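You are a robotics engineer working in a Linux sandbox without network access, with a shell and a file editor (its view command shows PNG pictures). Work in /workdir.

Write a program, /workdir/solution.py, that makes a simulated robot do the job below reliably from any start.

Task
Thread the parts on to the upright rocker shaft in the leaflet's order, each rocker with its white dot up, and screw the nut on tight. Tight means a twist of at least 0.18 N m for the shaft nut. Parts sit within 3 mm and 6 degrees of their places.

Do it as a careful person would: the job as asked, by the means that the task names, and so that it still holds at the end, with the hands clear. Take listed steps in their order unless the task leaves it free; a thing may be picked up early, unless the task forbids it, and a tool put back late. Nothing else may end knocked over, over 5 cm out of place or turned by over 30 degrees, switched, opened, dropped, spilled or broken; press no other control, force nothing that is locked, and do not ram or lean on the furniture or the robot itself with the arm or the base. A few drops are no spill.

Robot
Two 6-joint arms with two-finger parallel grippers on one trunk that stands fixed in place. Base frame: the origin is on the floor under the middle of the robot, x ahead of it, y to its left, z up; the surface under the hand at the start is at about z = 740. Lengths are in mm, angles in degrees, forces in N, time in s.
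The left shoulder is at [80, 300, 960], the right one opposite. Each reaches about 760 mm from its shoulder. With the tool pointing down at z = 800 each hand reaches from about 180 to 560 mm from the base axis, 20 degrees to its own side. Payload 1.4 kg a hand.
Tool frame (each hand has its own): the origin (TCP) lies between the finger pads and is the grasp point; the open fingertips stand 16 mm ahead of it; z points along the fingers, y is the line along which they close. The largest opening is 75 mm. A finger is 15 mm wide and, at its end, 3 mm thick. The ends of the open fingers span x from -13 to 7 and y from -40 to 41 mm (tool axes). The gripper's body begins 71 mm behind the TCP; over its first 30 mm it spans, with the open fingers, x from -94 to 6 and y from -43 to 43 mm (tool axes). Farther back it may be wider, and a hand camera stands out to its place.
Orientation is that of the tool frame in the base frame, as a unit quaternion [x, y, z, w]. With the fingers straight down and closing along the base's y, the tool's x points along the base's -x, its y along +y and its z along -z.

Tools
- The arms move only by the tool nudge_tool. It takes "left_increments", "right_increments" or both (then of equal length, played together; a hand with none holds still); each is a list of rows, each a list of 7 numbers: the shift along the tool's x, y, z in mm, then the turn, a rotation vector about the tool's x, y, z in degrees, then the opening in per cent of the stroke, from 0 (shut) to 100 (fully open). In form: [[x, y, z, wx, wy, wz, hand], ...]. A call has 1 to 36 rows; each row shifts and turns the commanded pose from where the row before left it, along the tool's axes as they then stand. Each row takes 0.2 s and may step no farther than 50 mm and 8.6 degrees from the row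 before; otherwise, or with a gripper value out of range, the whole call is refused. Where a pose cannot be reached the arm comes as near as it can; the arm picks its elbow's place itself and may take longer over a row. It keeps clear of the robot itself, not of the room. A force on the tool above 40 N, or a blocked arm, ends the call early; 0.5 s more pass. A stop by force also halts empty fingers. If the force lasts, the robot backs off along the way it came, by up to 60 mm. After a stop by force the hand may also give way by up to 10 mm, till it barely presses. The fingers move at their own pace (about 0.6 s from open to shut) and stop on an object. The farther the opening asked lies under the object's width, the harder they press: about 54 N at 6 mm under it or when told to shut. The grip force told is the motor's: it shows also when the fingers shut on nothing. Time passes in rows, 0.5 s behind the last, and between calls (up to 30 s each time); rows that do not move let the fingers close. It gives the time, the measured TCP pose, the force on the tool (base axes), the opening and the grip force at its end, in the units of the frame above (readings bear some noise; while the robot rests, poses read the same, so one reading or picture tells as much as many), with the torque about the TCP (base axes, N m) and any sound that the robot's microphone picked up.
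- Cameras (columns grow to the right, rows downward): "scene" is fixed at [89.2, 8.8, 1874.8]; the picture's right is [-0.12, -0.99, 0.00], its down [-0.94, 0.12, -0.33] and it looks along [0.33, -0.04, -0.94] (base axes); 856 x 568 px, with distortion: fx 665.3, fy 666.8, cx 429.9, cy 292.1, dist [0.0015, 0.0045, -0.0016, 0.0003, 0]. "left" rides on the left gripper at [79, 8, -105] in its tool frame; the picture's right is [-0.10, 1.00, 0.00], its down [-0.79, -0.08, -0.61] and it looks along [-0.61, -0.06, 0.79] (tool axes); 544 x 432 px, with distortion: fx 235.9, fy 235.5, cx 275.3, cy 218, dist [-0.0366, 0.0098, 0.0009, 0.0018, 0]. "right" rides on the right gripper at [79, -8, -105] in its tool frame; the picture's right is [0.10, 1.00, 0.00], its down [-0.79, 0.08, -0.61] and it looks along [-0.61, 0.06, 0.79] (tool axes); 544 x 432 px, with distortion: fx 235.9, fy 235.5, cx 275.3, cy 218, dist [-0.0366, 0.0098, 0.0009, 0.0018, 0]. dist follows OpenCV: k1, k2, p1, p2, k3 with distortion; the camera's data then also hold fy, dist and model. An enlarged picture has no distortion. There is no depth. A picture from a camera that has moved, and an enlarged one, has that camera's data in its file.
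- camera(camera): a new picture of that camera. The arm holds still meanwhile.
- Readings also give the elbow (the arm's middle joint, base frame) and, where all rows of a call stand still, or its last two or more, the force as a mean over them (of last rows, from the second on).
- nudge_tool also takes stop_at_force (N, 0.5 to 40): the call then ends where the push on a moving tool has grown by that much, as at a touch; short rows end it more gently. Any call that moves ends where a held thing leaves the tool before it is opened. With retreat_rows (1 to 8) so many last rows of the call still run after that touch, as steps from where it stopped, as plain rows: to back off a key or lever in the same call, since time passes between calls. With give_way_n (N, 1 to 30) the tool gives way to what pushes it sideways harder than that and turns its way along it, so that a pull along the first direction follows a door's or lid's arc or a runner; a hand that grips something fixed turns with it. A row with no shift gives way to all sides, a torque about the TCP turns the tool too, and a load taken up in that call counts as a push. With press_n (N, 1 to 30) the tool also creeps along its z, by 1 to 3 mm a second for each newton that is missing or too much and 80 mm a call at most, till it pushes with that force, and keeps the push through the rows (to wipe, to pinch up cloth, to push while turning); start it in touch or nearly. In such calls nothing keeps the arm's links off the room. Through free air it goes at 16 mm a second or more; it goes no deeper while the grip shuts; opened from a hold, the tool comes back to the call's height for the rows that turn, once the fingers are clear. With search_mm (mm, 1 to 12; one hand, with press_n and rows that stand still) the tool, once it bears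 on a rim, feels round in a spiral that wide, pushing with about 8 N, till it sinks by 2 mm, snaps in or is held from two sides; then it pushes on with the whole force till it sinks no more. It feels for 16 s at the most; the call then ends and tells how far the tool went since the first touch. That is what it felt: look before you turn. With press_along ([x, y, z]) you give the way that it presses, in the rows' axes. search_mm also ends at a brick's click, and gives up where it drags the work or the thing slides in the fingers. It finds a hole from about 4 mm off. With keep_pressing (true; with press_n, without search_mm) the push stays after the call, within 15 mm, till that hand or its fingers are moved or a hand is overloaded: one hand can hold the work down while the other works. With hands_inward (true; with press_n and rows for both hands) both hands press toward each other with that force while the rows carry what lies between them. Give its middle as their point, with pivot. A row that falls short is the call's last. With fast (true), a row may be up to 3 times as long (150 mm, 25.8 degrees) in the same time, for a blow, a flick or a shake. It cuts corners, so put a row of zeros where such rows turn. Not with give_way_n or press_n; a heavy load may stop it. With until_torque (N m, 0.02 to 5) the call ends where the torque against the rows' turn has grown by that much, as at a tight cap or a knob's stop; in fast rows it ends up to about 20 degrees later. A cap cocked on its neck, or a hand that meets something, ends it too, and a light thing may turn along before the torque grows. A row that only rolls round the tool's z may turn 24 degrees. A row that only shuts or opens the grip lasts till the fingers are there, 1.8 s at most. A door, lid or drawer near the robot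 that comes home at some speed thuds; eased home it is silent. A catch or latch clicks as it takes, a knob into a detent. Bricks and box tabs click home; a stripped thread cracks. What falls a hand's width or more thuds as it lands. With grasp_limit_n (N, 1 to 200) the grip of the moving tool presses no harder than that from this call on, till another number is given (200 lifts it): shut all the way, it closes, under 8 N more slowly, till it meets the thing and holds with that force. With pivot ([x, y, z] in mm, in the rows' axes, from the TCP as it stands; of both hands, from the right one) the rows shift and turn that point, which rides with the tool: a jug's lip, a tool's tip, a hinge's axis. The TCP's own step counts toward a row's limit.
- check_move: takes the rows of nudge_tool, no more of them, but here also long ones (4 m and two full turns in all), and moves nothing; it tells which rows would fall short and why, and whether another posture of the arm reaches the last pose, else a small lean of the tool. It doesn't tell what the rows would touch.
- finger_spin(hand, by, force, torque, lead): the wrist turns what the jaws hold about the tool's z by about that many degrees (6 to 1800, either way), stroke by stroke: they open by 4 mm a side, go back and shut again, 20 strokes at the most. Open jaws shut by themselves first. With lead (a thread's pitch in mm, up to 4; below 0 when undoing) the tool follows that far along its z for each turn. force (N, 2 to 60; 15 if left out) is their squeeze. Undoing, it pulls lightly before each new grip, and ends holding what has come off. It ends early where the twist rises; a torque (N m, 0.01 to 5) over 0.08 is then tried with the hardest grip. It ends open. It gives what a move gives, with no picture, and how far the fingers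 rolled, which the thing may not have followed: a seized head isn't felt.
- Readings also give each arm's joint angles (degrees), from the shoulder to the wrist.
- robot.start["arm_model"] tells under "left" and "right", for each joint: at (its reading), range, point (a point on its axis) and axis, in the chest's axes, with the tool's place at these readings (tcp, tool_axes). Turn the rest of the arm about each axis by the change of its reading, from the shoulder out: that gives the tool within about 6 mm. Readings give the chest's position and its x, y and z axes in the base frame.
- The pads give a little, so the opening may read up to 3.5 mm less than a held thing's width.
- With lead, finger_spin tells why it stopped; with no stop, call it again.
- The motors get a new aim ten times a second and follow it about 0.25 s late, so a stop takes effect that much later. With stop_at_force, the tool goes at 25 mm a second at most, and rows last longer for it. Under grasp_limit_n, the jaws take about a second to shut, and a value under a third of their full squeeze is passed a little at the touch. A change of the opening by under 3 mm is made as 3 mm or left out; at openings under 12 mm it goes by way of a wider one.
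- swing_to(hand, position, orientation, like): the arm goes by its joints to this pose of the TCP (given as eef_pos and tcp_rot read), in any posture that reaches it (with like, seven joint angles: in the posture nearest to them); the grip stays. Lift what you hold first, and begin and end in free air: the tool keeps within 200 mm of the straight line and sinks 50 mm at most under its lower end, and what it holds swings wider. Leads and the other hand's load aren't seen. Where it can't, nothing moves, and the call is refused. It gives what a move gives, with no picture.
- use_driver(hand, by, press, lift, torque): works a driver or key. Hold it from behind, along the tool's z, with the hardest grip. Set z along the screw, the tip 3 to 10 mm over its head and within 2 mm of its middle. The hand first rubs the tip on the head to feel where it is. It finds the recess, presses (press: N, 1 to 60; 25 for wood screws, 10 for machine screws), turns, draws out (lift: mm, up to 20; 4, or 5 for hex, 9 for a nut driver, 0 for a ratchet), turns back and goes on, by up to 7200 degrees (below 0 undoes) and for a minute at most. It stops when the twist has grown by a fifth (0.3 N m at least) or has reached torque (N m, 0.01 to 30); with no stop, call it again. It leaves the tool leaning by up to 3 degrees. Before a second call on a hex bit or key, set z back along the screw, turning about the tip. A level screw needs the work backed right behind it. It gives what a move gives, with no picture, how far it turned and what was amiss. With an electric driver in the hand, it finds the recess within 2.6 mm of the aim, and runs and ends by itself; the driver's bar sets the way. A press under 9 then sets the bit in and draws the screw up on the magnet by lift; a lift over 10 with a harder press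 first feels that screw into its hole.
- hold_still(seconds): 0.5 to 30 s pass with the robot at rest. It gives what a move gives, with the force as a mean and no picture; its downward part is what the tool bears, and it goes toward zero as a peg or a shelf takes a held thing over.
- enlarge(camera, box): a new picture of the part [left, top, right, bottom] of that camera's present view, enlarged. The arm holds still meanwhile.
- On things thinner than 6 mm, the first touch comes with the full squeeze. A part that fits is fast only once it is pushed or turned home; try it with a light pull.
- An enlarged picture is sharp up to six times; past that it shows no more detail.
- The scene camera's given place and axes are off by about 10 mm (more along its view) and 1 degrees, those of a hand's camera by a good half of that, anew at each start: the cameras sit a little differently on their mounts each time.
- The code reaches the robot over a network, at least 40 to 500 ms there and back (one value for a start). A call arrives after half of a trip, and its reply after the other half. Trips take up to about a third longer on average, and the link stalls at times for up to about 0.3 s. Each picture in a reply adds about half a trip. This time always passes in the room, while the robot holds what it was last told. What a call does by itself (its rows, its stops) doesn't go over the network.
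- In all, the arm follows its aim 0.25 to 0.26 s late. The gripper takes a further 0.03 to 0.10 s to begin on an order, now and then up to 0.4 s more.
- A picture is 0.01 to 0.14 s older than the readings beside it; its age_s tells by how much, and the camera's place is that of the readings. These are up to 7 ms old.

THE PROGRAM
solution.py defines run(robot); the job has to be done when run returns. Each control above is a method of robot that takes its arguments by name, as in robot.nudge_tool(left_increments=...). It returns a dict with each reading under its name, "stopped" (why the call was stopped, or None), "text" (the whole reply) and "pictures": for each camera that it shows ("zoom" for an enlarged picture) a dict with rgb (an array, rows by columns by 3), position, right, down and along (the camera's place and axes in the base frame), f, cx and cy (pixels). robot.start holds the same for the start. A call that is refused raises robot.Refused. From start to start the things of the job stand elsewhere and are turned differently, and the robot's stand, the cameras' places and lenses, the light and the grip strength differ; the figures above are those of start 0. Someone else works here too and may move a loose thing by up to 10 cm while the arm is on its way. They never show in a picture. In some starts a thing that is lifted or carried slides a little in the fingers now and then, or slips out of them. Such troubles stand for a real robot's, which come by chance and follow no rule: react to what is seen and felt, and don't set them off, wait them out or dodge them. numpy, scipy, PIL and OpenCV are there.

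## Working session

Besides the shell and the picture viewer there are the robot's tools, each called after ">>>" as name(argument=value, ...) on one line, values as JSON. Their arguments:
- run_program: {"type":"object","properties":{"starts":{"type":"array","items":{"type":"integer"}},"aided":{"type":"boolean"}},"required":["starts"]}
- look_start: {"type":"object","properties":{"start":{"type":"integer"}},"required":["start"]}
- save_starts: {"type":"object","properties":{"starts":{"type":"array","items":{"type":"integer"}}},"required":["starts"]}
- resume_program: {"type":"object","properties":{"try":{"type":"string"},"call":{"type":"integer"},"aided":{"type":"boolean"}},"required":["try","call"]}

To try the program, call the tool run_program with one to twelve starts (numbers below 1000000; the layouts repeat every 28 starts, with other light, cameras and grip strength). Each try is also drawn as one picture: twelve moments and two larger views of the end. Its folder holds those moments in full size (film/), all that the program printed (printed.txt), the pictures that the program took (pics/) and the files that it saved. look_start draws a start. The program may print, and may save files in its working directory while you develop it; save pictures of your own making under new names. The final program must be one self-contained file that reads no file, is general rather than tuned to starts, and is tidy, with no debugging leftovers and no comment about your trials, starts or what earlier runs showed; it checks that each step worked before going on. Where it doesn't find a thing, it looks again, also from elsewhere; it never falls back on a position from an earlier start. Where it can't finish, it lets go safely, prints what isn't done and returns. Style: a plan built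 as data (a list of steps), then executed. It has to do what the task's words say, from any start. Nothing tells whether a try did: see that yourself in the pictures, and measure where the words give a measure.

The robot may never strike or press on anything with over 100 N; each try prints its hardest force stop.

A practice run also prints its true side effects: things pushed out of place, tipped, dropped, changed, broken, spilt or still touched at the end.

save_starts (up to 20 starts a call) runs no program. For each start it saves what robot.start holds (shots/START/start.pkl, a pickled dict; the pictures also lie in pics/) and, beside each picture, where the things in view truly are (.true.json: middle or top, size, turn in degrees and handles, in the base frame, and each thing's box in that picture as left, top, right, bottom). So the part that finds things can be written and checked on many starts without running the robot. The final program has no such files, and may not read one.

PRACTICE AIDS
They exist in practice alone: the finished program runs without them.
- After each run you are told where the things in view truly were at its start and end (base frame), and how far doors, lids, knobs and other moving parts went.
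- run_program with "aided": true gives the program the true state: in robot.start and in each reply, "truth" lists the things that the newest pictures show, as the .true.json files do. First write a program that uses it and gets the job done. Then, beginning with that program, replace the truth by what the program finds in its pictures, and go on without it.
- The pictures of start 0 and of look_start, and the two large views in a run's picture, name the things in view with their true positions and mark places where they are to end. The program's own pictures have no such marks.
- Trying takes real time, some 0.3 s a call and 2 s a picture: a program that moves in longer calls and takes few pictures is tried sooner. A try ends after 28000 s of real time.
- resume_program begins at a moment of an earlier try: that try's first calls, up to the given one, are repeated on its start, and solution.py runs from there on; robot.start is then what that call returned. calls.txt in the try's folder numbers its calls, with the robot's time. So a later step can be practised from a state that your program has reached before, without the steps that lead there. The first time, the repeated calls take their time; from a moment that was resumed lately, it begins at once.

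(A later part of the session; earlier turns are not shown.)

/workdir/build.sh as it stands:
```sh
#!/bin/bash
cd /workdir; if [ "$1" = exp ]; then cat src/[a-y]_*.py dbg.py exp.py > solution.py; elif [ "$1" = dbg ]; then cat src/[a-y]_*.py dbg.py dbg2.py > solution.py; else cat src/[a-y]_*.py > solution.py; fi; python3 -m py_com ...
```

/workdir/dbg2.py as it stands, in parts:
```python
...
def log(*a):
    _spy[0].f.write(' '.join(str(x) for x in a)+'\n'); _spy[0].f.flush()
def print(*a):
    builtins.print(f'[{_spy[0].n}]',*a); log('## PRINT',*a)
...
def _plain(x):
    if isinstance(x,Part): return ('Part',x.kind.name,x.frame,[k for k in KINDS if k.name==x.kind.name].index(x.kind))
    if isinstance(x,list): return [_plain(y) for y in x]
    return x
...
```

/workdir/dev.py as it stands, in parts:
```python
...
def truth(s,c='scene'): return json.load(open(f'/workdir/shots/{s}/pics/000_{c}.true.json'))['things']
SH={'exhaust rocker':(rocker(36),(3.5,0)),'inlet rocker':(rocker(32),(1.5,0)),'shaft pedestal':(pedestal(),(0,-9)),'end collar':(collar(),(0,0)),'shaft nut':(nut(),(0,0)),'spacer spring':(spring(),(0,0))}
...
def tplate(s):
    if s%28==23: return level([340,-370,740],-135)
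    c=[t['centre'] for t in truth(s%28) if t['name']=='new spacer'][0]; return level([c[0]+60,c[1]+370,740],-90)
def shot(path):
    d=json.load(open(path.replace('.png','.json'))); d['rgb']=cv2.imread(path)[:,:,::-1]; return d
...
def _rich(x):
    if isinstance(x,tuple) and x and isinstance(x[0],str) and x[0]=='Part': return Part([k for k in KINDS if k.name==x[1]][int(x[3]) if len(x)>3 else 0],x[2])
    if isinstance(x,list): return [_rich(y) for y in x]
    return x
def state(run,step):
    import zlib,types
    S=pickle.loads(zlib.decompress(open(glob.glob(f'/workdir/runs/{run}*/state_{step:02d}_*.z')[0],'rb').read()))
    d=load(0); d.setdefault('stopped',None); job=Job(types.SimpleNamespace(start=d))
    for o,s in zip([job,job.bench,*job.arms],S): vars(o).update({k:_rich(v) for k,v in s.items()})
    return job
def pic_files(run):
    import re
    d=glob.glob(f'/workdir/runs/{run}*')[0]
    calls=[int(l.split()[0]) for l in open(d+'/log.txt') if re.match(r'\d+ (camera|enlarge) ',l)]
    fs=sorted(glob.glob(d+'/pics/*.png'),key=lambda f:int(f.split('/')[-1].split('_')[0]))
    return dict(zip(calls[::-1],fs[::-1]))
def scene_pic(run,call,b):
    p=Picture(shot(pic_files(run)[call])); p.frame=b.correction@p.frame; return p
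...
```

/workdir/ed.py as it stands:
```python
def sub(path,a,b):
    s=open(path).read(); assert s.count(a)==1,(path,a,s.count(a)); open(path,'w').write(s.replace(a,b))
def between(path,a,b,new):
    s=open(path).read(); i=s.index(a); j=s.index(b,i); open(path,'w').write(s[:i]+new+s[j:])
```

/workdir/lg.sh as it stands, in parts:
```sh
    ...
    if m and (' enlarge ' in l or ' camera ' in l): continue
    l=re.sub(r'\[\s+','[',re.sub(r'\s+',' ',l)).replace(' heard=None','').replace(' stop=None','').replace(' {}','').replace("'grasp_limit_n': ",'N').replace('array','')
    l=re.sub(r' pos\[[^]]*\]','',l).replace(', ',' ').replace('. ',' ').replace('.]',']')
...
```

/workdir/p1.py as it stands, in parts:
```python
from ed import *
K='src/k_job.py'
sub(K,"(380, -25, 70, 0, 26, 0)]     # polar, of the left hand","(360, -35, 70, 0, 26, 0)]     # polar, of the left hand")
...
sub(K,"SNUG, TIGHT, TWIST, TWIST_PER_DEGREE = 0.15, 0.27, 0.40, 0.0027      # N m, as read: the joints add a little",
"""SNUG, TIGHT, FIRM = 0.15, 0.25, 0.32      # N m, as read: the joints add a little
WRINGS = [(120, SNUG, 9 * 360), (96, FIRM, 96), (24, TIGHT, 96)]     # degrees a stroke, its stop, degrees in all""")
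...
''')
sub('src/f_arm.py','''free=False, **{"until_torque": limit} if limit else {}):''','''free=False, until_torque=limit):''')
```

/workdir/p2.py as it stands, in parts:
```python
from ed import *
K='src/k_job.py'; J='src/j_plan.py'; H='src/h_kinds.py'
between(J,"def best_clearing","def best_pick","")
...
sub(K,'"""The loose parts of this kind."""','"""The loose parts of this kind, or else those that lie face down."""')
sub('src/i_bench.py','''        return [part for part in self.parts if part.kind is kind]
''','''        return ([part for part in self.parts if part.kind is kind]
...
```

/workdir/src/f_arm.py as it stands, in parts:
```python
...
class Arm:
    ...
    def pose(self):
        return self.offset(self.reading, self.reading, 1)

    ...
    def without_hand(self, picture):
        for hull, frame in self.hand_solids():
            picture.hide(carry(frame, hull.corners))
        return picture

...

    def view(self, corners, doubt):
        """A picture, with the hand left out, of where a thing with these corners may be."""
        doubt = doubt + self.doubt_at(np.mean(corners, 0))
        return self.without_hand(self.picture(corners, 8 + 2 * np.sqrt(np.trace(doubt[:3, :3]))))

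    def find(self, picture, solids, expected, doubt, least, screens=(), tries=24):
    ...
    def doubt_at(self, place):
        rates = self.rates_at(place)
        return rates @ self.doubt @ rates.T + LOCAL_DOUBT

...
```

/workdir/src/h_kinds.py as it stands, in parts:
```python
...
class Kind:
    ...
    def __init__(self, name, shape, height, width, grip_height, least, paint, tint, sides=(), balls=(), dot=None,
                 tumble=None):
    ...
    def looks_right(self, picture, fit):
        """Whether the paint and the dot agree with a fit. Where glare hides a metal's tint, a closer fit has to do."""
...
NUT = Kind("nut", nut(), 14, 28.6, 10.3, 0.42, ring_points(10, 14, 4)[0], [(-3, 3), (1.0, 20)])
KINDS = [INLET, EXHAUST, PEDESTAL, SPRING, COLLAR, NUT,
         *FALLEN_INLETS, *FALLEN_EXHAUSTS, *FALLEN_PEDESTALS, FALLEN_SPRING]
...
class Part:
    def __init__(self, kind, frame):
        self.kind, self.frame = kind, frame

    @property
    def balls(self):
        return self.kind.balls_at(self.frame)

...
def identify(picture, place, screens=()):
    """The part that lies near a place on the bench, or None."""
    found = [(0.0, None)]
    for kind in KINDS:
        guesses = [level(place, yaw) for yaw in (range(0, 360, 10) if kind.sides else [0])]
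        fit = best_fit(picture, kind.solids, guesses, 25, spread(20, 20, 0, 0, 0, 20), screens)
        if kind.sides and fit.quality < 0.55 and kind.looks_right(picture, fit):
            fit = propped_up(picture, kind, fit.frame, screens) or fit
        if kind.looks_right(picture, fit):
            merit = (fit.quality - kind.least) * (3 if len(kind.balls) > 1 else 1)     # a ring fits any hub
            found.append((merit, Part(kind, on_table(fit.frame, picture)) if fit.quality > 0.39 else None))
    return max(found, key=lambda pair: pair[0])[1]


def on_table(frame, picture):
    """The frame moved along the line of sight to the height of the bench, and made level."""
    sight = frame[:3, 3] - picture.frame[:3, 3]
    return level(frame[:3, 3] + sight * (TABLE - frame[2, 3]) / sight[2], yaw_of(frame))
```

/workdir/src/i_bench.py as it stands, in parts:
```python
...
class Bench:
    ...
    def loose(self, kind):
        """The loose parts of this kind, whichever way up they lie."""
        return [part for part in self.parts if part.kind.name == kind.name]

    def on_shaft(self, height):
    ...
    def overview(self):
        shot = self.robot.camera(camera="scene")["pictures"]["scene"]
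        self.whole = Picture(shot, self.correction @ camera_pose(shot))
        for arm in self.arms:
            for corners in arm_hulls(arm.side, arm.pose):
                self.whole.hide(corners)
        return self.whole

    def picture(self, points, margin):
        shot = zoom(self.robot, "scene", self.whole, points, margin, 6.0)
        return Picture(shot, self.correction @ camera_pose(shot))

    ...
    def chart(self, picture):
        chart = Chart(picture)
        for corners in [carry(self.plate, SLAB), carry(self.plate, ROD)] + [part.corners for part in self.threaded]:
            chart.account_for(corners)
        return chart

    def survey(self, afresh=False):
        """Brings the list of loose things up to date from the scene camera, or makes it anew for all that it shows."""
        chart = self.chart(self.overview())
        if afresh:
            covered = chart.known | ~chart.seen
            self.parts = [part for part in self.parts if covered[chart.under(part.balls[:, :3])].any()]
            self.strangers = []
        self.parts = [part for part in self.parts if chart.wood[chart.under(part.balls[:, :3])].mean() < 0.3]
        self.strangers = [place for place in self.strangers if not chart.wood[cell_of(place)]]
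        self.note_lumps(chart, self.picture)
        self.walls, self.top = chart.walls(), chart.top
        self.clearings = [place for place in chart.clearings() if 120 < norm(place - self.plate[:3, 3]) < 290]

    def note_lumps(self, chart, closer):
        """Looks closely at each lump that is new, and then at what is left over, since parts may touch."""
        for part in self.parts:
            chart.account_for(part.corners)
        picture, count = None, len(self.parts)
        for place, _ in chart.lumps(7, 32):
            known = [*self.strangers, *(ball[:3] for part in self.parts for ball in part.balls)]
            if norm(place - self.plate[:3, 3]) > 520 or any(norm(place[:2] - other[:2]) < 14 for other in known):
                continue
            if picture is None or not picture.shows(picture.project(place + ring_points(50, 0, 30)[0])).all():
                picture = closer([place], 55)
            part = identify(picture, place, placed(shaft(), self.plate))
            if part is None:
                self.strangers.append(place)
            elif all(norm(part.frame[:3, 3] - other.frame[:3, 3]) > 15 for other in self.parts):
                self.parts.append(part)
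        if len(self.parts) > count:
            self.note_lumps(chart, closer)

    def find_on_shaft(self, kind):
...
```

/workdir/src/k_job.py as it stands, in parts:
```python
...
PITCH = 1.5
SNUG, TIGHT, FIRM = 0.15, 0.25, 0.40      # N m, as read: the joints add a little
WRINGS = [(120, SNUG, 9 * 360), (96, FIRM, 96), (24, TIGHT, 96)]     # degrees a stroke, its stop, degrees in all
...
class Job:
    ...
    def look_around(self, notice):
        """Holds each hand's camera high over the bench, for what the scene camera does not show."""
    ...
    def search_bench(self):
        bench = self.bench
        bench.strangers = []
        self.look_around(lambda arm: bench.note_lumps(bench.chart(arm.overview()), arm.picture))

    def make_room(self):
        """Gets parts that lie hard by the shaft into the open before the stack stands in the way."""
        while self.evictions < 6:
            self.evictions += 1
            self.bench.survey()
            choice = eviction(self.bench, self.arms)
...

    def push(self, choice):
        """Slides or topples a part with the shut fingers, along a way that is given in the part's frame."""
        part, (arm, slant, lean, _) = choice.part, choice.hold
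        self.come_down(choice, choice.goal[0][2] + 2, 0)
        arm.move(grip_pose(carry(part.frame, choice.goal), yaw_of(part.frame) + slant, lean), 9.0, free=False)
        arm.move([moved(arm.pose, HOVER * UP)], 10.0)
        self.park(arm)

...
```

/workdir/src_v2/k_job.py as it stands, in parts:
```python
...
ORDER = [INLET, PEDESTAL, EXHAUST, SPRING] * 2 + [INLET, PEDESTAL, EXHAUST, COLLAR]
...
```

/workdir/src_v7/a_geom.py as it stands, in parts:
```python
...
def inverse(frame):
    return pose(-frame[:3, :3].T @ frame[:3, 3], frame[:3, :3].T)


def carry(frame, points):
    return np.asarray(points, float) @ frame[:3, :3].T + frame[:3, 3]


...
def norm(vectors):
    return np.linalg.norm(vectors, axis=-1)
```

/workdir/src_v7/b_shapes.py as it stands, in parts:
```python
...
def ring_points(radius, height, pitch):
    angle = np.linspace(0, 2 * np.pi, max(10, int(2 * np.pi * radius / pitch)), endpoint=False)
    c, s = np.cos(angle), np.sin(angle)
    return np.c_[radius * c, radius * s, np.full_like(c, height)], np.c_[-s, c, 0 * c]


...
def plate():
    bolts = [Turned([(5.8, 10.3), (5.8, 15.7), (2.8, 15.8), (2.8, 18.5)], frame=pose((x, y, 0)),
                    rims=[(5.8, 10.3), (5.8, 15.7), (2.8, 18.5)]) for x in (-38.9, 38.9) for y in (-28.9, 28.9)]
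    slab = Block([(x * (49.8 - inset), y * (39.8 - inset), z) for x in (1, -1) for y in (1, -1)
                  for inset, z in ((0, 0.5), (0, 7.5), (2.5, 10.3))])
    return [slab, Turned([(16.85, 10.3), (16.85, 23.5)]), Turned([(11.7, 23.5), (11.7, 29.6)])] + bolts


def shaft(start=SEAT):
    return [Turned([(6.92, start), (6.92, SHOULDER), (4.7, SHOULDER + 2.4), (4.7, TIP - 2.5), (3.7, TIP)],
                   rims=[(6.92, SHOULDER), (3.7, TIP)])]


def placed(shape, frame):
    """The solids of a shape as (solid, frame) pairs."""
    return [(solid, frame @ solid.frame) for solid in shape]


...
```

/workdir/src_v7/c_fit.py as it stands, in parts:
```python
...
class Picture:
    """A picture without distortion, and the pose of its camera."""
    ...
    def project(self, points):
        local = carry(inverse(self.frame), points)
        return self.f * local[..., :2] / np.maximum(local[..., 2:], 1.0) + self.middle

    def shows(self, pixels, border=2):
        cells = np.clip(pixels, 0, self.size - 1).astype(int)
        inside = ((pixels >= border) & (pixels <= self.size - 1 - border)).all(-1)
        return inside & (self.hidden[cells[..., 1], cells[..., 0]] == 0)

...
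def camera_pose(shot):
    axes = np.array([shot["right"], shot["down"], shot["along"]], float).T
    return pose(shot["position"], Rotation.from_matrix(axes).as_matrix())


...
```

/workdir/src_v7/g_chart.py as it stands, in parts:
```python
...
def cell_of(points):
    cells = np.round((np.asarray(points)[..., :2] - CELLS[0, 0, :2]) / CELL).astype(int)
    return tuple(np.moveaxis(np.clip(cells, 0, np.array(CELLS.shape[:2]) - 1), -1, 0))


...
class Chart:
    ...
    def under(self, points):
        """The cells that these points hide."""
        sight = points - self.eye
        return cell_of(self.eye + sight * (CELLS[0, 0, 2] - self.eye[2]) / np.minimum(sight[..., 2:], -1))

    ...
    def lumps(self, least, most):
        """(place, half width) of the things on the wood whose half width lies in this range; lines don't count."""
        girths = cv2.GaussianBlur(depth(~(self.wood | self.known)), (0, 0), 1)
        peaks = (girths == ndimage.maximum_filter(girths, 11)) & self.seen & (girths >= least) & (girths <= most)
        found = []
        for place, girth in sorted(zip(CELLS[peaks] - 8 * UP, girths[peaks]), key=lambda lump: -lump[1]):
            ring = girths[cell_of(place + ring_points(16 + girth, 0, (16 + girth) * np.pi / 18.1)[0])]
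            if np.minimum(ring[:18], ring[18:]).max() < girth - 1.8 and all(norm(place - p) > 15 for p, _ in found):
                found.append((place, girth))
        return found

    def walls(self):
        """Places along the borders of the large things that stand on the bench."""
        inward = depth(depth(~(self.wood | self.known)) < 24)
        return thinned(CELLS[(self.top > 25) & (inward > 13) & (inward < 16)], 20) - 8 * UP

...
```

View /workdir/view/a.png

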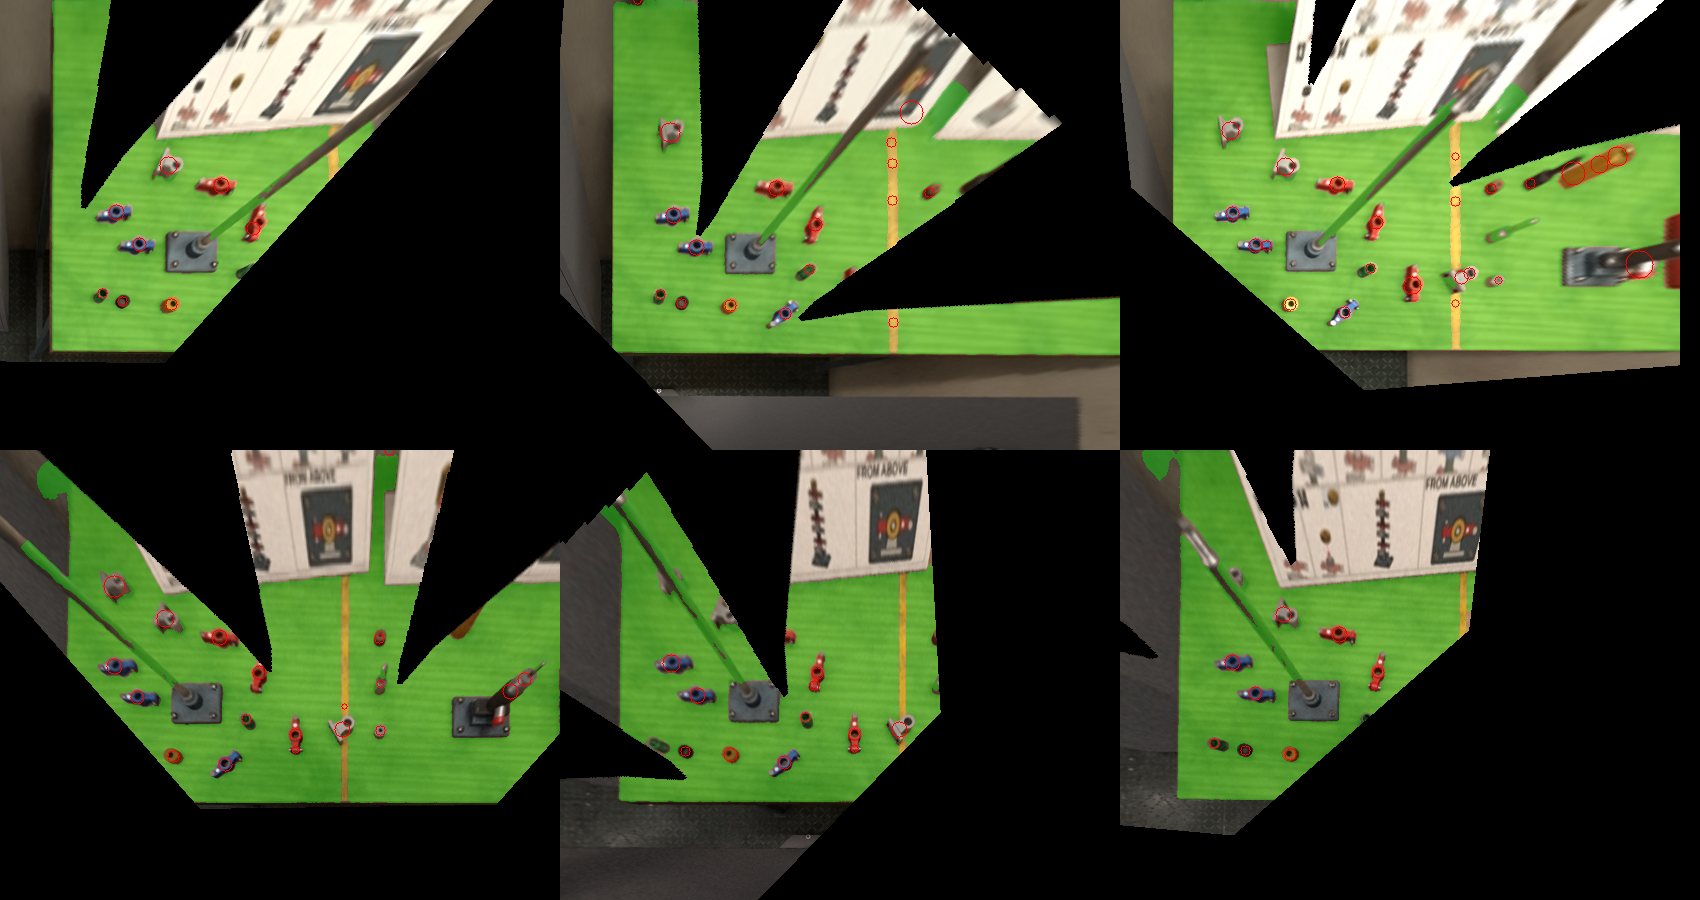

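```bash
cd /workdir && cat src/c_fit.py; sed -n 1,75p src/b_shapes.py
```

```text
# ---------------------------------------------------------------- fitting shapes to pictures

Fit = namedtuple("Fit", "frame quality doubt")     # quality: the share of the outline that lies on edges


class Picture:
    """A picture without distortion, and the pose of its camera."""

    def __init__(self, shot, frame=None):
        self.rgb = np.ascontiguousarray(shot["rgb"])
        self.f, self.middle = shot["f"], np.array([shot["cx"], shot["cy"]], float)
        if shot.get("dist") is not None:
            given = np.array([[self.f, 0, shot["cx"]], [0, shot.get("fy", self.f), shot["cy"]], [0, 0, 1]])
            square = given.copy()
            square[1, 1] = self.f
            maps = cv2.initUndistortRectifyMap(given, np.array(shot["dist"], float), None, square,
                                               self.rgb.shape[1::-1], cv2.CV_32FC1)
            self.rgb = cv2.remap(self.rgb, *maps, cv2.INTER_CUBIC, borderMode=cv2.BORDER_REPLICATE)
        self.frame = camera_pose(shot) if frame is None else frame
        self.size = np.array(self.rgb.shape[1::-1])
        self.hidden = np.zeros(self.rgb.shape[:2], np.uint8)
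        self._slopes = {}

    def project(self, points):
        local = carry(inverse(self.frame), points)
        return self.f * local[..., :2] / np.maximum(local[..., 2:], 1.0) + self.middle

    def shows(self, pixels, border=2):
        cells = np.clip(pixels, 0, self.size - 1).astype(int)
        inside = ((pixels >= border) & (pixels <= self.size - 1 - border)).all(-1)
        return inside & (self.hidden[cells[..., 1], cells[..., 0]] == 0)

    def hide(self, corners):
        """Leaves out what lies behind the convex hull of these corners."""
        pixels = np.clip(self.project(corners), -20000, 20000).astype(np.int32)
        cv2.fillConvexPoly(self.hidden, cv2.convexHull(pixels), 1)

    def scale(self, point):
        """Pixels to the millimetre at a point."""
        return self.f / max(carry(inverse(self.frame), point)[2], 20.0)

    def normals(self, points, tangents):
        pixels = self.project(points)
        along = unit(self.project(points + 0.1 * tangents) - pixels)
        return pixels, np.c_[-along[:, 1], along[:, 0]]

    def slopes(self, blur, shrink=1):
        """The colour structure tensor (xx, xy, yy), relative to the local brightness."""
        if (blur, shrink) not in self._slopes:
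            image = cv2.GaussianBlur(self.rgb.astype(np.float32), (0, 0), blur * shrink)[::shrink, ::shrink]
            light = cv2.GaussianBlur(image.mean(2), (0, 0), 6)[..., None] + 15
            gx, gy = (cv2.Scharr(image, -1, dx, 1 - dx) / (32 * light) for dx in (1, 0))
            self._slopes[blur, shrink] = np.dstack([(gx * gx).sum(2), (gx * gy).sum(2), (gy * gy).sum(2)])
        return self._slopes[blur, shrink]

    def grain(self, blur, shrink=1):
        """Edge directions as doubled angles, of length one where an edge is distinct."""
        xx, xy, yy = self.slopes(blur, shrink).transpose(2, 0, 1)
        floor = 3 * np.median(xx + yy) + 0.012 ** 2
        return np.dstack([xx - yy, 2 * xy]) / (xx + yy + floor)[..., None]


def camera_pose(shot):
    axes = np.array([shot["right"], shot["down"], shot["along"]], float).T
    return pose(shot["position"], Rotation.from_matrix(axes).as_matrix())


def sample(image, pixels):
    flat = pixels.reshape(-1, 1, 2).astype(np.float32)
    parts = [cv2.remap(image, flat[i:i + 30000], None, cv2.INTER_LINEAR) for i in range(0, len(flat), 30000)]
    return np.concatenate(parts).reshape(pixels.shape[:-1] + image.shape[2:])


def doubled(normals):
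    return np.c_[normals[:, 0] ** 2 - normals[:, 1] ** 2, 2 * normals[:, 0] * normals[:, 1]].astype(np.float32)


def search(picture, solids, guesses, reach, screens=(), detail=2.0, pitch=1.5, keep=1):
    """Slides each guessed pose up to reach mm across the picture; gives the best (score, pose) pairs."""
    eye = picture.frame[:3, 3]
    scale = picture.scale(guesses[0][:3, 3])
    shrink = max(1, int(round(scale / detail)))
    span = int(np.ceil(reach * scale / shrink))
    field = picture.grain(0.8, shrink) * (picture.hidden[::shrink, ::shrink, None] == 0)
    field = np.pad(field, ((2 * span + 1,) * 2,) * 2 + ((0, 0),))
    limit = np.array(field.shape[1::-1]) - 2 * span - 1
    results, known = [], {}
    for guess in guesses:
        key = tuple((carry(inverse(guess), eye) / norm(eye - guess[:3, 3]) * 6).round())
        if key not in known:
            known[key] = outline(solids, carry(inverse(guess), eye), pitch,
                                 [(s, inverse(guess) @ f) for s, f in screens])
        points, tangents = known[key]
        pixels, normals = picture.normals(carry(guess, points), tangents @ guess[:3, :3].T)
        corners = np.round(pixels / shrink).astype(int) + span + 1
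        usable = ((corners >= 0) & (corners <= limit)).all(1)
        total = np.zeros((2 * span + 1,) * 2, np.float32)
        for (u, v), weight in zip(corners[usable], doubled(normals)[usable]):
            total += field[v:v + 2 * span + 1, u:u + 2 * span + 1] @ weight
        v, u = np.unravel_index(total.argmax(), total.shape)
        shift = np.array([u - span, v - span, 0]) * shrink / picture.scale(guess[:3, 3])
        count = max(picture.shows(pixels).sum(), 0.5 * len(points), 1)
        results.append((total.max() / count, moved(guess, picture.frame[:3, :3] @ shift)))
    return sorted(results, key=lambda result: -result[0])[:keep]


def nearest_edges(picture, pixels, normals, reach):
    """For each pixel the offset along its normal to the likeliest edge, and how distinct that is."""
    offsets = np.arange(-reach - 0.5, reach + 0.6, 0.5)
    tensor = sample(picture.slopes(0.8), pixels[:, None] + offsets[:, None] * normals[:, None])
    nx, ny = normals[:, :1], normals[:, 1:]
    across = np.maximum(tensor[..., 0] * nx * nx + 2 * tensor[..., 1] * nx * ny + tensor[..., 2] * ny * ny, 0)
    whole = tensor[..., 0] + tensor[..., 2]
    strength = np.sqrt(across)
    distinct = np.clip(2 * across - whole, 0, None) / (whole + 0.03 ** 2)
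    peak = (strength[:, 1:-1] >= strength[:, :-2]) & (strength[:, 1:-1] > strength[:, 2:])
    merit = peak * distinct[:, 1:-1] * strength[:, 1:-1] ** 0.3 * np.exp(-(offsets[1:-1] / reach) ** 2 * 1.5)
    best, rows = merit.argmax(1) + 1, np.arange(len(pixels))
    window = np.clip(best[:, None] + np.arange(-2, 3), 0, len(offsets) - 1)
    mass = np.clip(strength[rows[:, None], window] - 0.6 * strength[rows, best, None], 0, None) + 1e-9
    return (mass * offsets[window]).sum(1) / mass.sum(1), distinct[rows, best] * (merit.max(1) > 0)


def least_doubt(picture, frame):
    """What one picture leaves open however sharp it is; that is most along the line of sight."""
    sight = 0.008 * np.r_[frame[:3, 3] - picture.frame[:3, 3], 0, 0, 0]
    return spread(0.25, 0.25, 0.25, 0.3, 0.3, 0.3) + np.outer(sight, sight)


def refine(pictures, solids, start, doubt, screens=(), prior=None, pitch=1.0, reaches=(5, 4, 3, 2.5, 2, 2, 2)):
    """Draws a pose on to the edges in the pictures; doubt is the prior's covariance (3 shifts, 3 turns)."""
    frame, prior = start, start if prior is None else prior
    stiffness = np.linalg.inv(doubt)
    for number, reach in enumerate(reaches):
        if number in (0, 3):
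            seen = [outline(solids, carry(inverse(frame), p.frame[:3, 3]), pitch,
                            [(s, inverse(frame) @ f) for s, f in screens]) for p in pictures]
        matrix = stiffness.copy()
        pull = stiffness @ difference(prior, frame)
        hits = count = 0
        for picture, (points, tangents) in zip(pictures, seen):
            points = carry(frame, points)
            pixels, normals = picture.normals(points, tangents @ frame[:3, :3].T)
            inside = picture.shows(pixels, reach + 1)
            if not inside.any():
                continue
            points, pixels, normals = points[inside], pixels[inside], normals[inside]
            offset, distinct = nearest_edges(picture, pixels, normals, reach)
            local = carry(inverse(picture.frame), points)
            rate = np.c_[normals, -(normals * local[:, :2]).sum(1) / local[:, 2]] * picture.f / local[:, 2:]
            rate = rate @ picture.frame[:3, :3].T
            rate = np.c_[rate, np.radians(np.cross(points - frame[:3, 3], rate))]
            weight = distinct / (1 + (offset / (0.4 * reach)) ** 2) / 2.0 ** 2
            known = (rate.T * weight) @ rate
            soften = np.linalg.inv(np.eye(6) + known @ least_doubt(picture, frame))
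            matrix += soften @ known
            pull += soften @ (rate.T * weight) @ offset
            hits += (np.minimum(2 * distinct, 1) * (np.abs(offset) < 1.3)).sum()
            count += len(offset)
        step = np.linalg.solve(matrix, pull)
        frame = moved(frame, step[:3], step[3:])
    return Fit(frame, hits / max(count, 30), np.linalg.inv(matrix))


def surprise(frame, expected, doubt):
    change = difference(frame, expected)
    return change @ np.linalg.solve(doubt, change)


def locate(picture, solids, prior, doubt, screens=(), tries=24, pitch=1.0):
    """The best fit of a thing that is expected near the prior pose."""
    draws = np.random.default_rng(0).multivariate_normal(np.zeros(6), doubt, tries)
    draws[0] = 0
    view = unit(prior[:3, 3] - picture.frame[:3, 3])
    guesses = [moved(prior, view * (draw[:3] @ view), draw[3:]) for draw in draws]
    reach = 2 + 3 * np.sqrt(np.linalg.eigvalsh(doubt[:3, :3]).max())
    starts = [frame for _, frame in search(picture, solids, guesses, reach, screens, pitch=1.5 * pitch, keep=3)]
    return max((refine([picture], solids, start, doubt, screens, prior, pitch) for start in [prior, *starts]),
               key=lambda fit: fit.quality - 0.008 * min(surprise(fit.frame, prior, doubt), 12))

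# ---------------------------------------------------------------- shapes

def line_points(a, b, pitch):
    count = max(1, int(round(norm(b - a) / pitch)))
    share = (np.arange(count)[:, None] + 0.5) / count
    return a + share * (b - a), np.tile(unit(b - a), (count, 1))


def ring_points(radius, height, pitch):
    angle = np.linspace(0, 2 * np.pi, max(10, int(2 * np.pi * radius / pitch)), endpoint=False)
    c, s = np.cos(angle), np.sin(angle)
    return np.c_[radius * c, radius * s, np.full_like(c, height)], np.c_[-s, c, 0 * c]


class Turned:
    """A solid of revolution about its z; outer and inner are lists of (radius, height)."""

    def __init__(self, outer, inner=None, frame=np.eye(4), rims=None):
        self.outer = np.array(outer, float)
        self.inner = None if inner is None else np.array(inner, float)
        self.frame = frame
        self.rims = list(outer) + list(inner or []) if rims is None else rims

    def edges(self, eye, pitch):
        found = [ring_points(r, h, pitch) for r, h in self.rims]
        away, bearing = np.hypot(eye[0], eye[1]), np.arctan2(eye[1], eye[0])
        for (r0, h0), (r1, h1) in zip(self.outer, self.outer[1:]):
            cosine = (r0 + (r1 - r0) / (h1 - h0) * (eye[2] - h0)) / (away + 1e-9)
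            if abs(cosine) < 1 and h1 - h0 > 1.5:
                for angle in bearing + np.arccos(cosine) * np.array([1, -1]):
                    c, s = np.cos(angle), np.sin(angle)
                    found.append(line_points(np.array([r0 * c, r0 * s, h0]), np.array([r1 * c, r1 * s, h1]), pitch))
        return found

    def holds(self, points):
        radius, height = np.hypot(points[..., 0], points[..., 1]), points[..., 2]
        inside = (height > self.outer[0, 1] + 0.05) & (height < self.outer[-1, 1] - 0.05)
        inside &= radius < np.interp(height, self.outer[:, 1], self.outer[:, 0]) - 0.1
        if self.inner is not None:
            inside &= radius > np.interp(height, self.inner[:, 1], self.inner[:, 0]) + 0.1
        return inside


class Block:
    """The convex hull of some corners."""

    def __init__(self, corners, frame=np.eye(4), drawn=True):
        self.corners, self.frame = np.array(corners, float), frame
        hull = ConvexHull(self.corners)
        self.planes = np.unique(hull.equations.round(5), axis=0)
        self.creases = [self.corners[np.delete(hull.simplices[i], k)]
                        for i, others in enumerate(hull.neighbors) for k, j in enumerate(others)
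                        if drawn and i < j and hull.equations[i, :3] @ hull.equations[j, :3] < 0.95]

    def edges(self, eye, pitch):
        return [line_points(a, b, pitch) for a, b in self.creases if norm(b - a) > 2.5]

    def holds(self, points):
        return (points @ self.planes[:, :3].T + self.planes[:, 3]).max(-1) < -0.05


class Spot:
    """A painted circle in its xy plane."""

    def __init__(self, radius, frame):
        self.radius, self.frame = radius, frame

    def edges(self, eye, pitch):
        return [ring_points(self.radius, 0.0, pitch)]

    def holds(self, points):
        return np.zeros(points.shape[:-1], bool)
```

```bash
cd /workdir && for s in 386 388 393 197; do echo == $s; awk '/STEP 30/,0' runs/067_start$s/log.txt | grep -E "until_torque|WRING|AFTER" | tail -7 | sed -E 's/pos\[[^]]*\]//; s/heard=None//; s/the commanded pose is now the measured one//' | cut -c1-260; done
```

```text
== 386
615 t1456.8 right rows17 g0 {'until_torque': 0.15}  o25.8 gf60.7 F[-1.6, -3.8, 0.0] T[0.04, -0.06, 0.07]  stop=None
619 t1467.0 right rows17 g0 {'until_torque': 0.15}  o26.2 gf59.8 F[-0.6, -0.8, -1.2] T[0.06, 0.07, -0.02]  stop=stopped in row 8 (right hand): the torque grew by the amount asked; 
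## WRING 16 0.15 0.15 gf 59.8 before [('exh', -86.0), ('end', 174.0), ('sha', 2.0)]
## AFTER [('exh', -88.0), ('end', 172.0), ('sha', -53.0)]
625 t1474.6 right rows14 g0 {'until_torque': 0.4}  o26.2 gf59.7 F[-4.3, -1.6, 0.8] T[0.06, 0.27, 0.03]  stop=stopped in row 4 (right hand): the torque grew by the amount asked; 
## WRING 13 0.4 0.4 gf 59.7 before [('exh', -88.0), ('end', 172.0), ('sha', -53.0)]
## AFTER [('exh', -90.0), ('end', 170.0), ('sha', -79.0)]
== 388
615 t1527.4 left rows17 g0 {'until_torque': 0.15}  o25.9 gf56.1 F[-3.6, -0.1, -1.3] T[-0.09, 0.13, -0.01]  stop=None
619 t1537.5 left rows17 g0 {'until_torque': 0.15}  o26.2 gf56.2 F[-0.5, 1.4, -1.9] T[0.14, -0.01, -0.01]  stop=stopped in row 7 (left hand): the torque grew by the amount asked; 
## WRING 16 0.15 0.15 gf 56.2 before [('exh', -87.0), ('end', 179.0), ('sha', 44.0)]
## AFTER [('exh', -89.0), ('end', 177.0), ('sha', -4.0)]
626 t1550.3 left rows14 g0 {'until_torque': 0.4}  o25.9 gf56.0 F[1.8, 0.7, 1.5] T[0.15, 0.02, 0.01]  stop=stopped in row 11 (left hand): the torque grew by the amount asked; 
## WRING 13 0.4 0.4 gf 56.0 before [('exh', -89.0), ('end', 177.0), ('sha', -4.0)]
## AFTER [('exh', -95.0), ('end', 171.0), ('sha', -60.0)]
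== 393
979 t2742.7 right rows16 g0 {'until_torque': 0.15}  o26.9 gf50.8 F[-2.1, -4.1, -0.4] T[-0.05, 0.09, 0.06]  stop=None
983 t2755.9 right rows16 g0 {'until_torque': 0.15}  o26.0 gf51.2 F[1.2, 1.8, 2.4] T[0.09, 0.13, -0.07]  stop=stopped in row 13 (right hand): the torque grew by the amount asked; 
## WRING 15 0.15 0.15 gf 51.2 before [('exh', -86.0), ('end', -110.0), ('sha', 64.0)]
## AFTER [('exh', -89.0), ('end', -114.0), ('sha', -21.0)]
991 t2769.1 right rows14 g0 {'until_torque': 0.4}  o26.0 gf51.3 F[-0.3, -0.5, -0.3] T[0.15, -0.01, -0.06]  stop=stopped in row 9 (right hand): the torque grew by the amount asked; 
## WRING 13 0.4 0.4 gf 51.3 before [('exh', -89.0), ('end', -114.0), ('sha', -21.0)]
## AFTER [('exh', -95.0), ('end', -121.0), ('sha', -72.0)]
== 197
684 t1556.7 right rows17 g0 {'until_torque': 0.15}  o26.0 gf51.1 F[-1.6, -2.5, 0.7] T[0.09, 0.13, 0.02]  stop=None
688 t1567.3 right rows17 g0 {'until_torque': 0.15}  o26.0 gf50.8 F[-1.2, -0.3, -1.8] T[0.13, 0.04, 0.0]  stop=stopped in row 8 (right hand): the torque grew by the amount asked; 
## WRING 16 0.15 0.15 gf 50.8 before [('exh', -86.0), ('end', -97.0), ('sha', 46.0)]
## AFTER [('exh', -88.0), ('end', -100.0), ('sha', -9.0)]
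693 t1574.2 right rows14 g0 {'until_torque': 0.4}  o26.5 gf51.1 F[-2.1, -1.3, -0.4] T[0.24, 0.08, 0.09]  stop=stopped in row 5 (right hand): the torque grew by the amount asked; 
## WRING 13 0.4 0.4 gf 51.1 before [('exh', -88.0), ('end', -100.0), ('sha', -9.0)]
## AFTER [('exh', -91.0), ('end', -103.0), ('sha', -40.0)]
```

```bash
cd /workdir && cp -r src src_v8 && cat > /tmp/e.py <<'EOF'
import sys; sys.path.insert(0,'/workdir')
from ed import sub
sub('src/g_chart.py','''    def walls(self):
''','''    def bears_out(self, part):
        """Whether something shows where this part is thought to lie, with wood round it."""
        around = cell_of(part.frame[:3, 3] + ring_points(55, 0, 10)[0])
        return (self.seen & ~self.wood)[self.under(part.balls[:, :3])].mean() > 0.5 and self.wood[around].mean() > 0.25

    def walls(self):
''')
sub('src/g_chart.py','CELLS[(self.top > 25) & (inward > 13)','CELLS[self.seen & (self.top > 25) & (inward > 13)')
sub('src/h_kinds.py','''    def __init__(self, kind, frame):
        self.kind, self.frame = kind, frame
''','''    def __init__(self, kind, frame, likeness=0.0):
        self.kind, self.frame, self.likeness = kind, frame, likeness
''')
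sub('src/h_kinds.py','''    found = [(0.0, None)]
''','''    found = []
''')
sub('src/h_kinds.py','''        if kind.looks_right(picture, fit):
            merit = (fit.quality - kind.least) * (3 if len(kind.balls) > 1 else 1)     # a ring fits any hub
            found.append((merit, Part(kind, on_table(fit.frame, picture)) if fit.quality > 0.39 else None))
    return max(found, key=lambda pair: pair[0])[1]
''','''        if kind.looks_right(picture, fit):
            likeness = (fit.quality - kind.least) * (3 if len(kind.balls) > 1 else 1)     # a ring fits any hub
            found.append((likeness, fit.quality, Part(kind, on_table(fit.frame, picture), likeness)))
    likeness, quality, part = max(found, key=lambda entry: entry[0], default=(0, 0, None))
    return part if likeness > 0 and quality > 0.39 else None
''')
sub('src/i_bench.py','''            if part is None:
                self.strangers.append(place)
            elif all(norm(part.frame[:3, 3] - other.frame[:3, 3]) > 15 for other in self.parts):
                self.parts.append(part)
''','''            if part is None or not chart.bears_out(part):
                self.strangers.append(place)
                continue
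            rivals = [other for other in self.parts if norm(part.frame[:3, 3] - other.frame[:3, 3]) < 15]
            if all(part.likeness > other.likeness for other in rivals):
                self.parts = [other for other in self.parts if other not in rivals] + [part]
''')
sub('src/k_job.py','''        self.look_around(lambda arm: bench.note_lumps(bench.chart(arm.overview()), arm.picture))
''','''        self.look_around(lambda arm: bench.note_lumps(bench.chart(arm.overview()), arm.close_up))
''')
sub('src/f_arm.py','''    def view(self, corners, doubt):
        """A picture, with the hand left out, of where a thing with these corners may be."""
        doubt = doubt + self.doubt_at(np.mean(corners, 0))
        return self.without_hand(self.picture(corners, 8 + 2 * np.sqrt(np.trace(doubt[:3, :3]))))
''','''    def close_up(self, points, margin):
        return self.without_hand(self.picture(points, margin))

    def view(self, corners, doubt):
        """A close-up of where a thing with these corners may be."""
        doubt = doubt + self.doubt_at(np.mean(corners, 0))
        return self.close_up(corners, 8 + 2 * np.sqrt(np.trace(doubt[:3, :3])))
''')
sub('src/k_job.py','0.15, 0.25, 0.40 ','0.15, 0.25, 0.32 ')
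sub('src/k_job.py','''    def push(self, choice):
        """Slides or topples a part with the shut fingers, along a way that is given in the part's frame."""''','''    def push(self, choice):
        """Slides a part with the shut fingers in its bore, along a way that is given in the part's frame."""''')
EOF
python3 /tmp/e.py && cat > t91.py <<'EOF'
from dev import *
# does bears_out accept the parts that were found in earlier runs?
import re
bad=0;n=0
for d in sorted(glob.glob('runs/0[356][0-9]_start*')):
    run=d.split('/')[1]
    if run[:3] not in('035','036','037','057','067'): continue
    try: job=state(run,2)
    except Exception as e: print(run,e); continue
    b=job.bench; pf=pic_files(run)
    calls=[int(l.split()[0]) for l in open(d+'/log.txt') if re.match(r"\d+ camera .*scene",l)]
    p=scene_pic(run,calls[1],b); c=b.chart(p); lo=(9,9)
    for part in b.parts:
        around = cell_of(part.frame[:3, 3] + ring_points(55, 0, 10)[0]); n+=1
        u,w=(c.seen & ~c.wood)[c.under(part.balls[:, :3])].mean(), c.wood[around].mean()
        if u<0.8 or w<0.45: print(run,part.kind.name,part.frame[:2,3],round(u,2),round(w,2))
print(n)
EOF
python3 t91.py
```

```text
Traceback (most recent call last):
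  File "/workdir/t91.py", line 12, in <module>
    p=scene_pic(run,calls[1],b); c=b.chart(p); lo=(9,9)
  File "/workdir/dev.py", line 55, in scene_pic
    p=Picture(shot(pic_files(run)[call])); p.frame=b.correction@p.frame; return p
                   ~~~~~~~~~~~~~~^^^^^^
KeyError: 5
```

```bash
cd /workdir && ls runs/035_start*/pics | head -5; ls -d runs/*/pics | wc -l; for d in runs/0[356][0-9]_start*; do echo -n "$(basename $d):$(ls $d/pics 2>/dev/null | wc -l) "; done; sed -i 's/    p=scene_pic(run,calls\[1\],b)/    if calls[1] not in pf: continue\n    p=scene_pic(run,calls[1],b)/' t91.py; python3 t91.py; df -h /workdir | tail -1
```

```text
28
030_start11:0 030_start21:0 030_start23:0 030_start3:0 030_start4:0 030_start5:0 031_start57:0 031_start62:0 031_start63:0 031_start64:0 031_start65:0 031_start69:0 031_start71:0 031_start73:0 032_start64:0 033_start63:0 034_start64:0 035_start100:0 035_start102:0 035_start103:0 035_start104:0 035_start86:0 035_start94:0 035_start96:0 035_start98:0 036_start106:0 036_start107:0 036_start108:0 036_start109:0 036_start110:0 036_start111:0 037_start197:0 037_start199:0 037_start200:0 037_start201:0 037_start202:0 037_start203:0 037_start205:0 037_start207:0 037_start209:0 037_start211:0 038_start207:0 039_start197:0 050_start199:112 051_start199:106 052_start199:406 053_start199:188 054_start199:168 055_start199:100 056_start199:68 057_start197:164 057_start205:292 057_start207:482 057_start224:356 057_start226:1082 057_start232:352 057_start234:384 057_start236:576 058_start197:52 064_start197:1040 065_start197:418 066_start226:74 067_start197:442 067_start205:394 067_start236:472 067_start386:390 067_start388:428 067_start393:814 162
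/dev/vda        252G  6.2G   75G   8% /ls: cannot access 'runs/035_start*/pics': No such file or directory
```

```bash
cd /workdir && cat > t92.py <<'EOF'
from dev import *
run='067_start393'
job=state(run,3); b=job.bench; pf=pic_files(run)
for call,z,arm in ((46,47,0),(46,48,0),(50,51,0),(54,55,0),(54,56,0),(61,62,1),(61,63,1)):
    a=job.arms[arm]; s=shot(pf[call]); a.reading=camera_pose(s)@inverse(a.told_mount); a.opening=75
    p=a.without_hand(Picture(s,a.pose@a.mount)); c=b.chart(p); q=a.without_hand(Picture(shot(pf[z]),a.pose@a.mount))
    for pl,g in c.lumps(7,32):
        if q.shows(q.project(pl[None])).all():
            part=identify(q,pl,placed(shaft(),b.plate))
            print(call,pl[:2],part and (part.kind.name,KINDS.index(part.kind),part.frame[:2,3].round(),round(part.likeness,2),c.bears_out(part)))
EOF
python3 t92.py
```

```text
46 [628.  22.] ('pedestal', 2, array([618.,  16.]), np.float64(1.62), np.True_)
46 [588. -84.] ('red exhaust rocker', 1, array([588., -76.]), np.float64(0.72), np.True_)
46 [534. 126.] ('blue inlet rocker', 0, array([532., 130.]), np.float64(0.85), np.True_)
46 [470.  80.] ('blue inlet rocker', 0, array([468.,  85.]), np.float64(0.99), np.True_)
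46 [372. 154.] ('spring', 3, array([367., 158.]), np.float64(0.56), np.True_)
46 [350.  16.] ('nut', 5, array([349.,  18.]), np.float64(0.49), np.True_)
46 [356. 114.] ('collar', 4, array([358., 111.]), np.float64(0.18), np.True_)
46 [372. 154.] ('spring', 3, array([367., 158.]), np.float64(0.53), np.True_)
50 [ 734. -344.] ('pedestal', 13, array([ 757., -365.]), np.float64(0.42), np.True_)
50 [582. -74.] ('red exhaust rocker', 1, array([584., -73.]), np.float64(0.56), np.True_)
50 [ 510. -152.] ('red exhaust rocker', 1, array([ 508., -150.]), np.float64(0.66), np.True_)
50 [ 558. -306.] None
50 [ 632. -306.] None
50 [ 674. -304.] ('pedestal', 2, array([ 680., -274.]), np.float64(0.34), np.True_)
50 [ 574. -380.] None
54 [ 612. -548.] None
54 [ 646. -636.] ('nut', 5, array([ 645., -644.]), np.float64(0.03), np.True_)
54 [ 630. -600.] ('nut', 5, array([ 645., -643.]), np.float64(0.01), np.True_)
54 [ 404. -324.] ('pedestal', 2, array([ 410., -329.]), np.float64(1.09), np.True_)
54 [ 412. -340.] ('pedestal', 2, array([ 410., -329.]), np.float64(1.19), np.True_)
54 [ 556. -312.] None
54 [ 592. -462.] None
54 [ 582. -384.] None
54 [ 646. -312.] None
54 [ 398. -398.] None
54 [ 388. -226.] ('red exhaust rocker', 1, array([ 389., -227.]), np.float64(0.88), np.True_)
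54 [ 404. -324.] ('pedestal', 2, array([ 409., -329.]), np.float64(1.04), np.True_)
54 [ 412. -340.] ('pedestal', 2, array([ 410., -329.]), np.float64(1.14), np.True_)
54 [ 352. -312.] None
54 [ 398. -398.] None
61 [ 582. -400.] None
61 [ 958. -420.] ('nut', 5, array([ 921., -424.]), np.float64(0.07), np.False_)
61 [ 400. -326.] ('pedestal', 2, array([ 408., -335.]), np.float64(1.1), np.True_)
61 [ 582. -400.] None
61 [ 398. -402.] None
61 [ 492. -402.] None
61 [ 446. -330.] None
```

```bash
cd /workdir && cat > /tmp/e.py <<'EOF'
import sys; sys.path.insert(0,'/workdir')
from ed import sub
sub('src/i_bench.py','''        """The loose parts of this kind, whichever way up they lie."""
        return [part for part in self.parts if part.kind.name == kind.name]
''','''        """The loose parts of this kind, whichever way up they lie; the likeliest, if more show than are due."""
        parts = sorted((part for part in self.parts if part.kind.name == kind.name), key=lambda part: -part.likeness)
        return parts[:(ORDER[len(self.stack):] + [NUT]).count(kind)]
''')
sub('src/i_bench.py','''    def note_lumps(self, chart, closer):
        """Looks closely at each lump that is new, and then at what is left over, since parts may touch."""''','''    def note_lumps(self, chart, closer, centre):
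        """Looks closely at each new lump round about a centre, and then at what is left over, since parts may touch."""''')
sub('src/i_bench.py','''            if norm(place - self.plate[:3, 3]) > 520 or''','''            if norm(place[:2] - centre[:2]) > 500 or''')
sub('src/i_bench.py','''            self.note_lumps(chart, closer)
''','''            self.note_lumps(chart, closer, centre)
''')
sub('src/i_bench.py','''        self.note_lumps(chart, self.picture)
''','''        self.note_lumps(chart, self.picture, self.plate[:3, 3])
''')
sub('src/k_job.py','''        bench.strangers = []
        self.look_around(lambda arm: bench.note_lumps(bench.chart(arm.overview()), arm.close_up))
''','''        bench.strangers = []

        def notice(arm):
            chart = bench.chart(arm.overview())
            bench.note_lumps(chart, arm.close_up, chart.eye)

        self.look_around(notice)
''')
EOF
python3 /tmp/e.py && ./build.sh && awk 'length>120{print FILENAME": "FNR": "length}' src/*.py; cat > t93.py <<'EOF'
from dev import *
m=[]
for s in range(28):
    P=tplate(s)
    for t in truth(s):
        if t['name'] in SH: m.append((round(norm(np.array(t['centre'][:2])-P[:2,3])),s,t['name'],carry(inverse(P),t['centre'])[:2].round()))
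print(sorted(m,key=lambda x:-x[0])[:6])
EOF
python3 t93.py
```

```text
[(378, 18, 'shaft nut', array([ 362., -109.])), (362, 3, 'shaft nut', array([352.,  83.])), (352, 25, 'exhaust rocker', array([ 335., -107.])), (351, 23, 'spacer spring', array([-288.,  202.])), (326, 3, 'shaft pedestal', array([-210.,  250.])), (326, 9, 'exhaust rocker', array([240., 220.]))]
```

```bash
cd /workdir && python3 - <<'EOF'
import sys; sys.path.insert(0,'/workdir')
from ed import sub
sub('dbg2.py',"[k for k in KINDS if k.name==x.kind.name].index(x.kind))","[k for k in KINDS if k.name==x.kind.name].index(x.kind),x.likeness)")
for f in('dbg2.py','dev.py'): sub(f,"[int(x[3]) if len(x)>3 else 0],x[2])","[int(x[3]) if len(x)>3 else 0],x[2],*x[4:])")
EOF
rm -rf runs/05*/pics runs/06[0-6]*/pics; ./build.sh dbg
```

```text
(no output)
```

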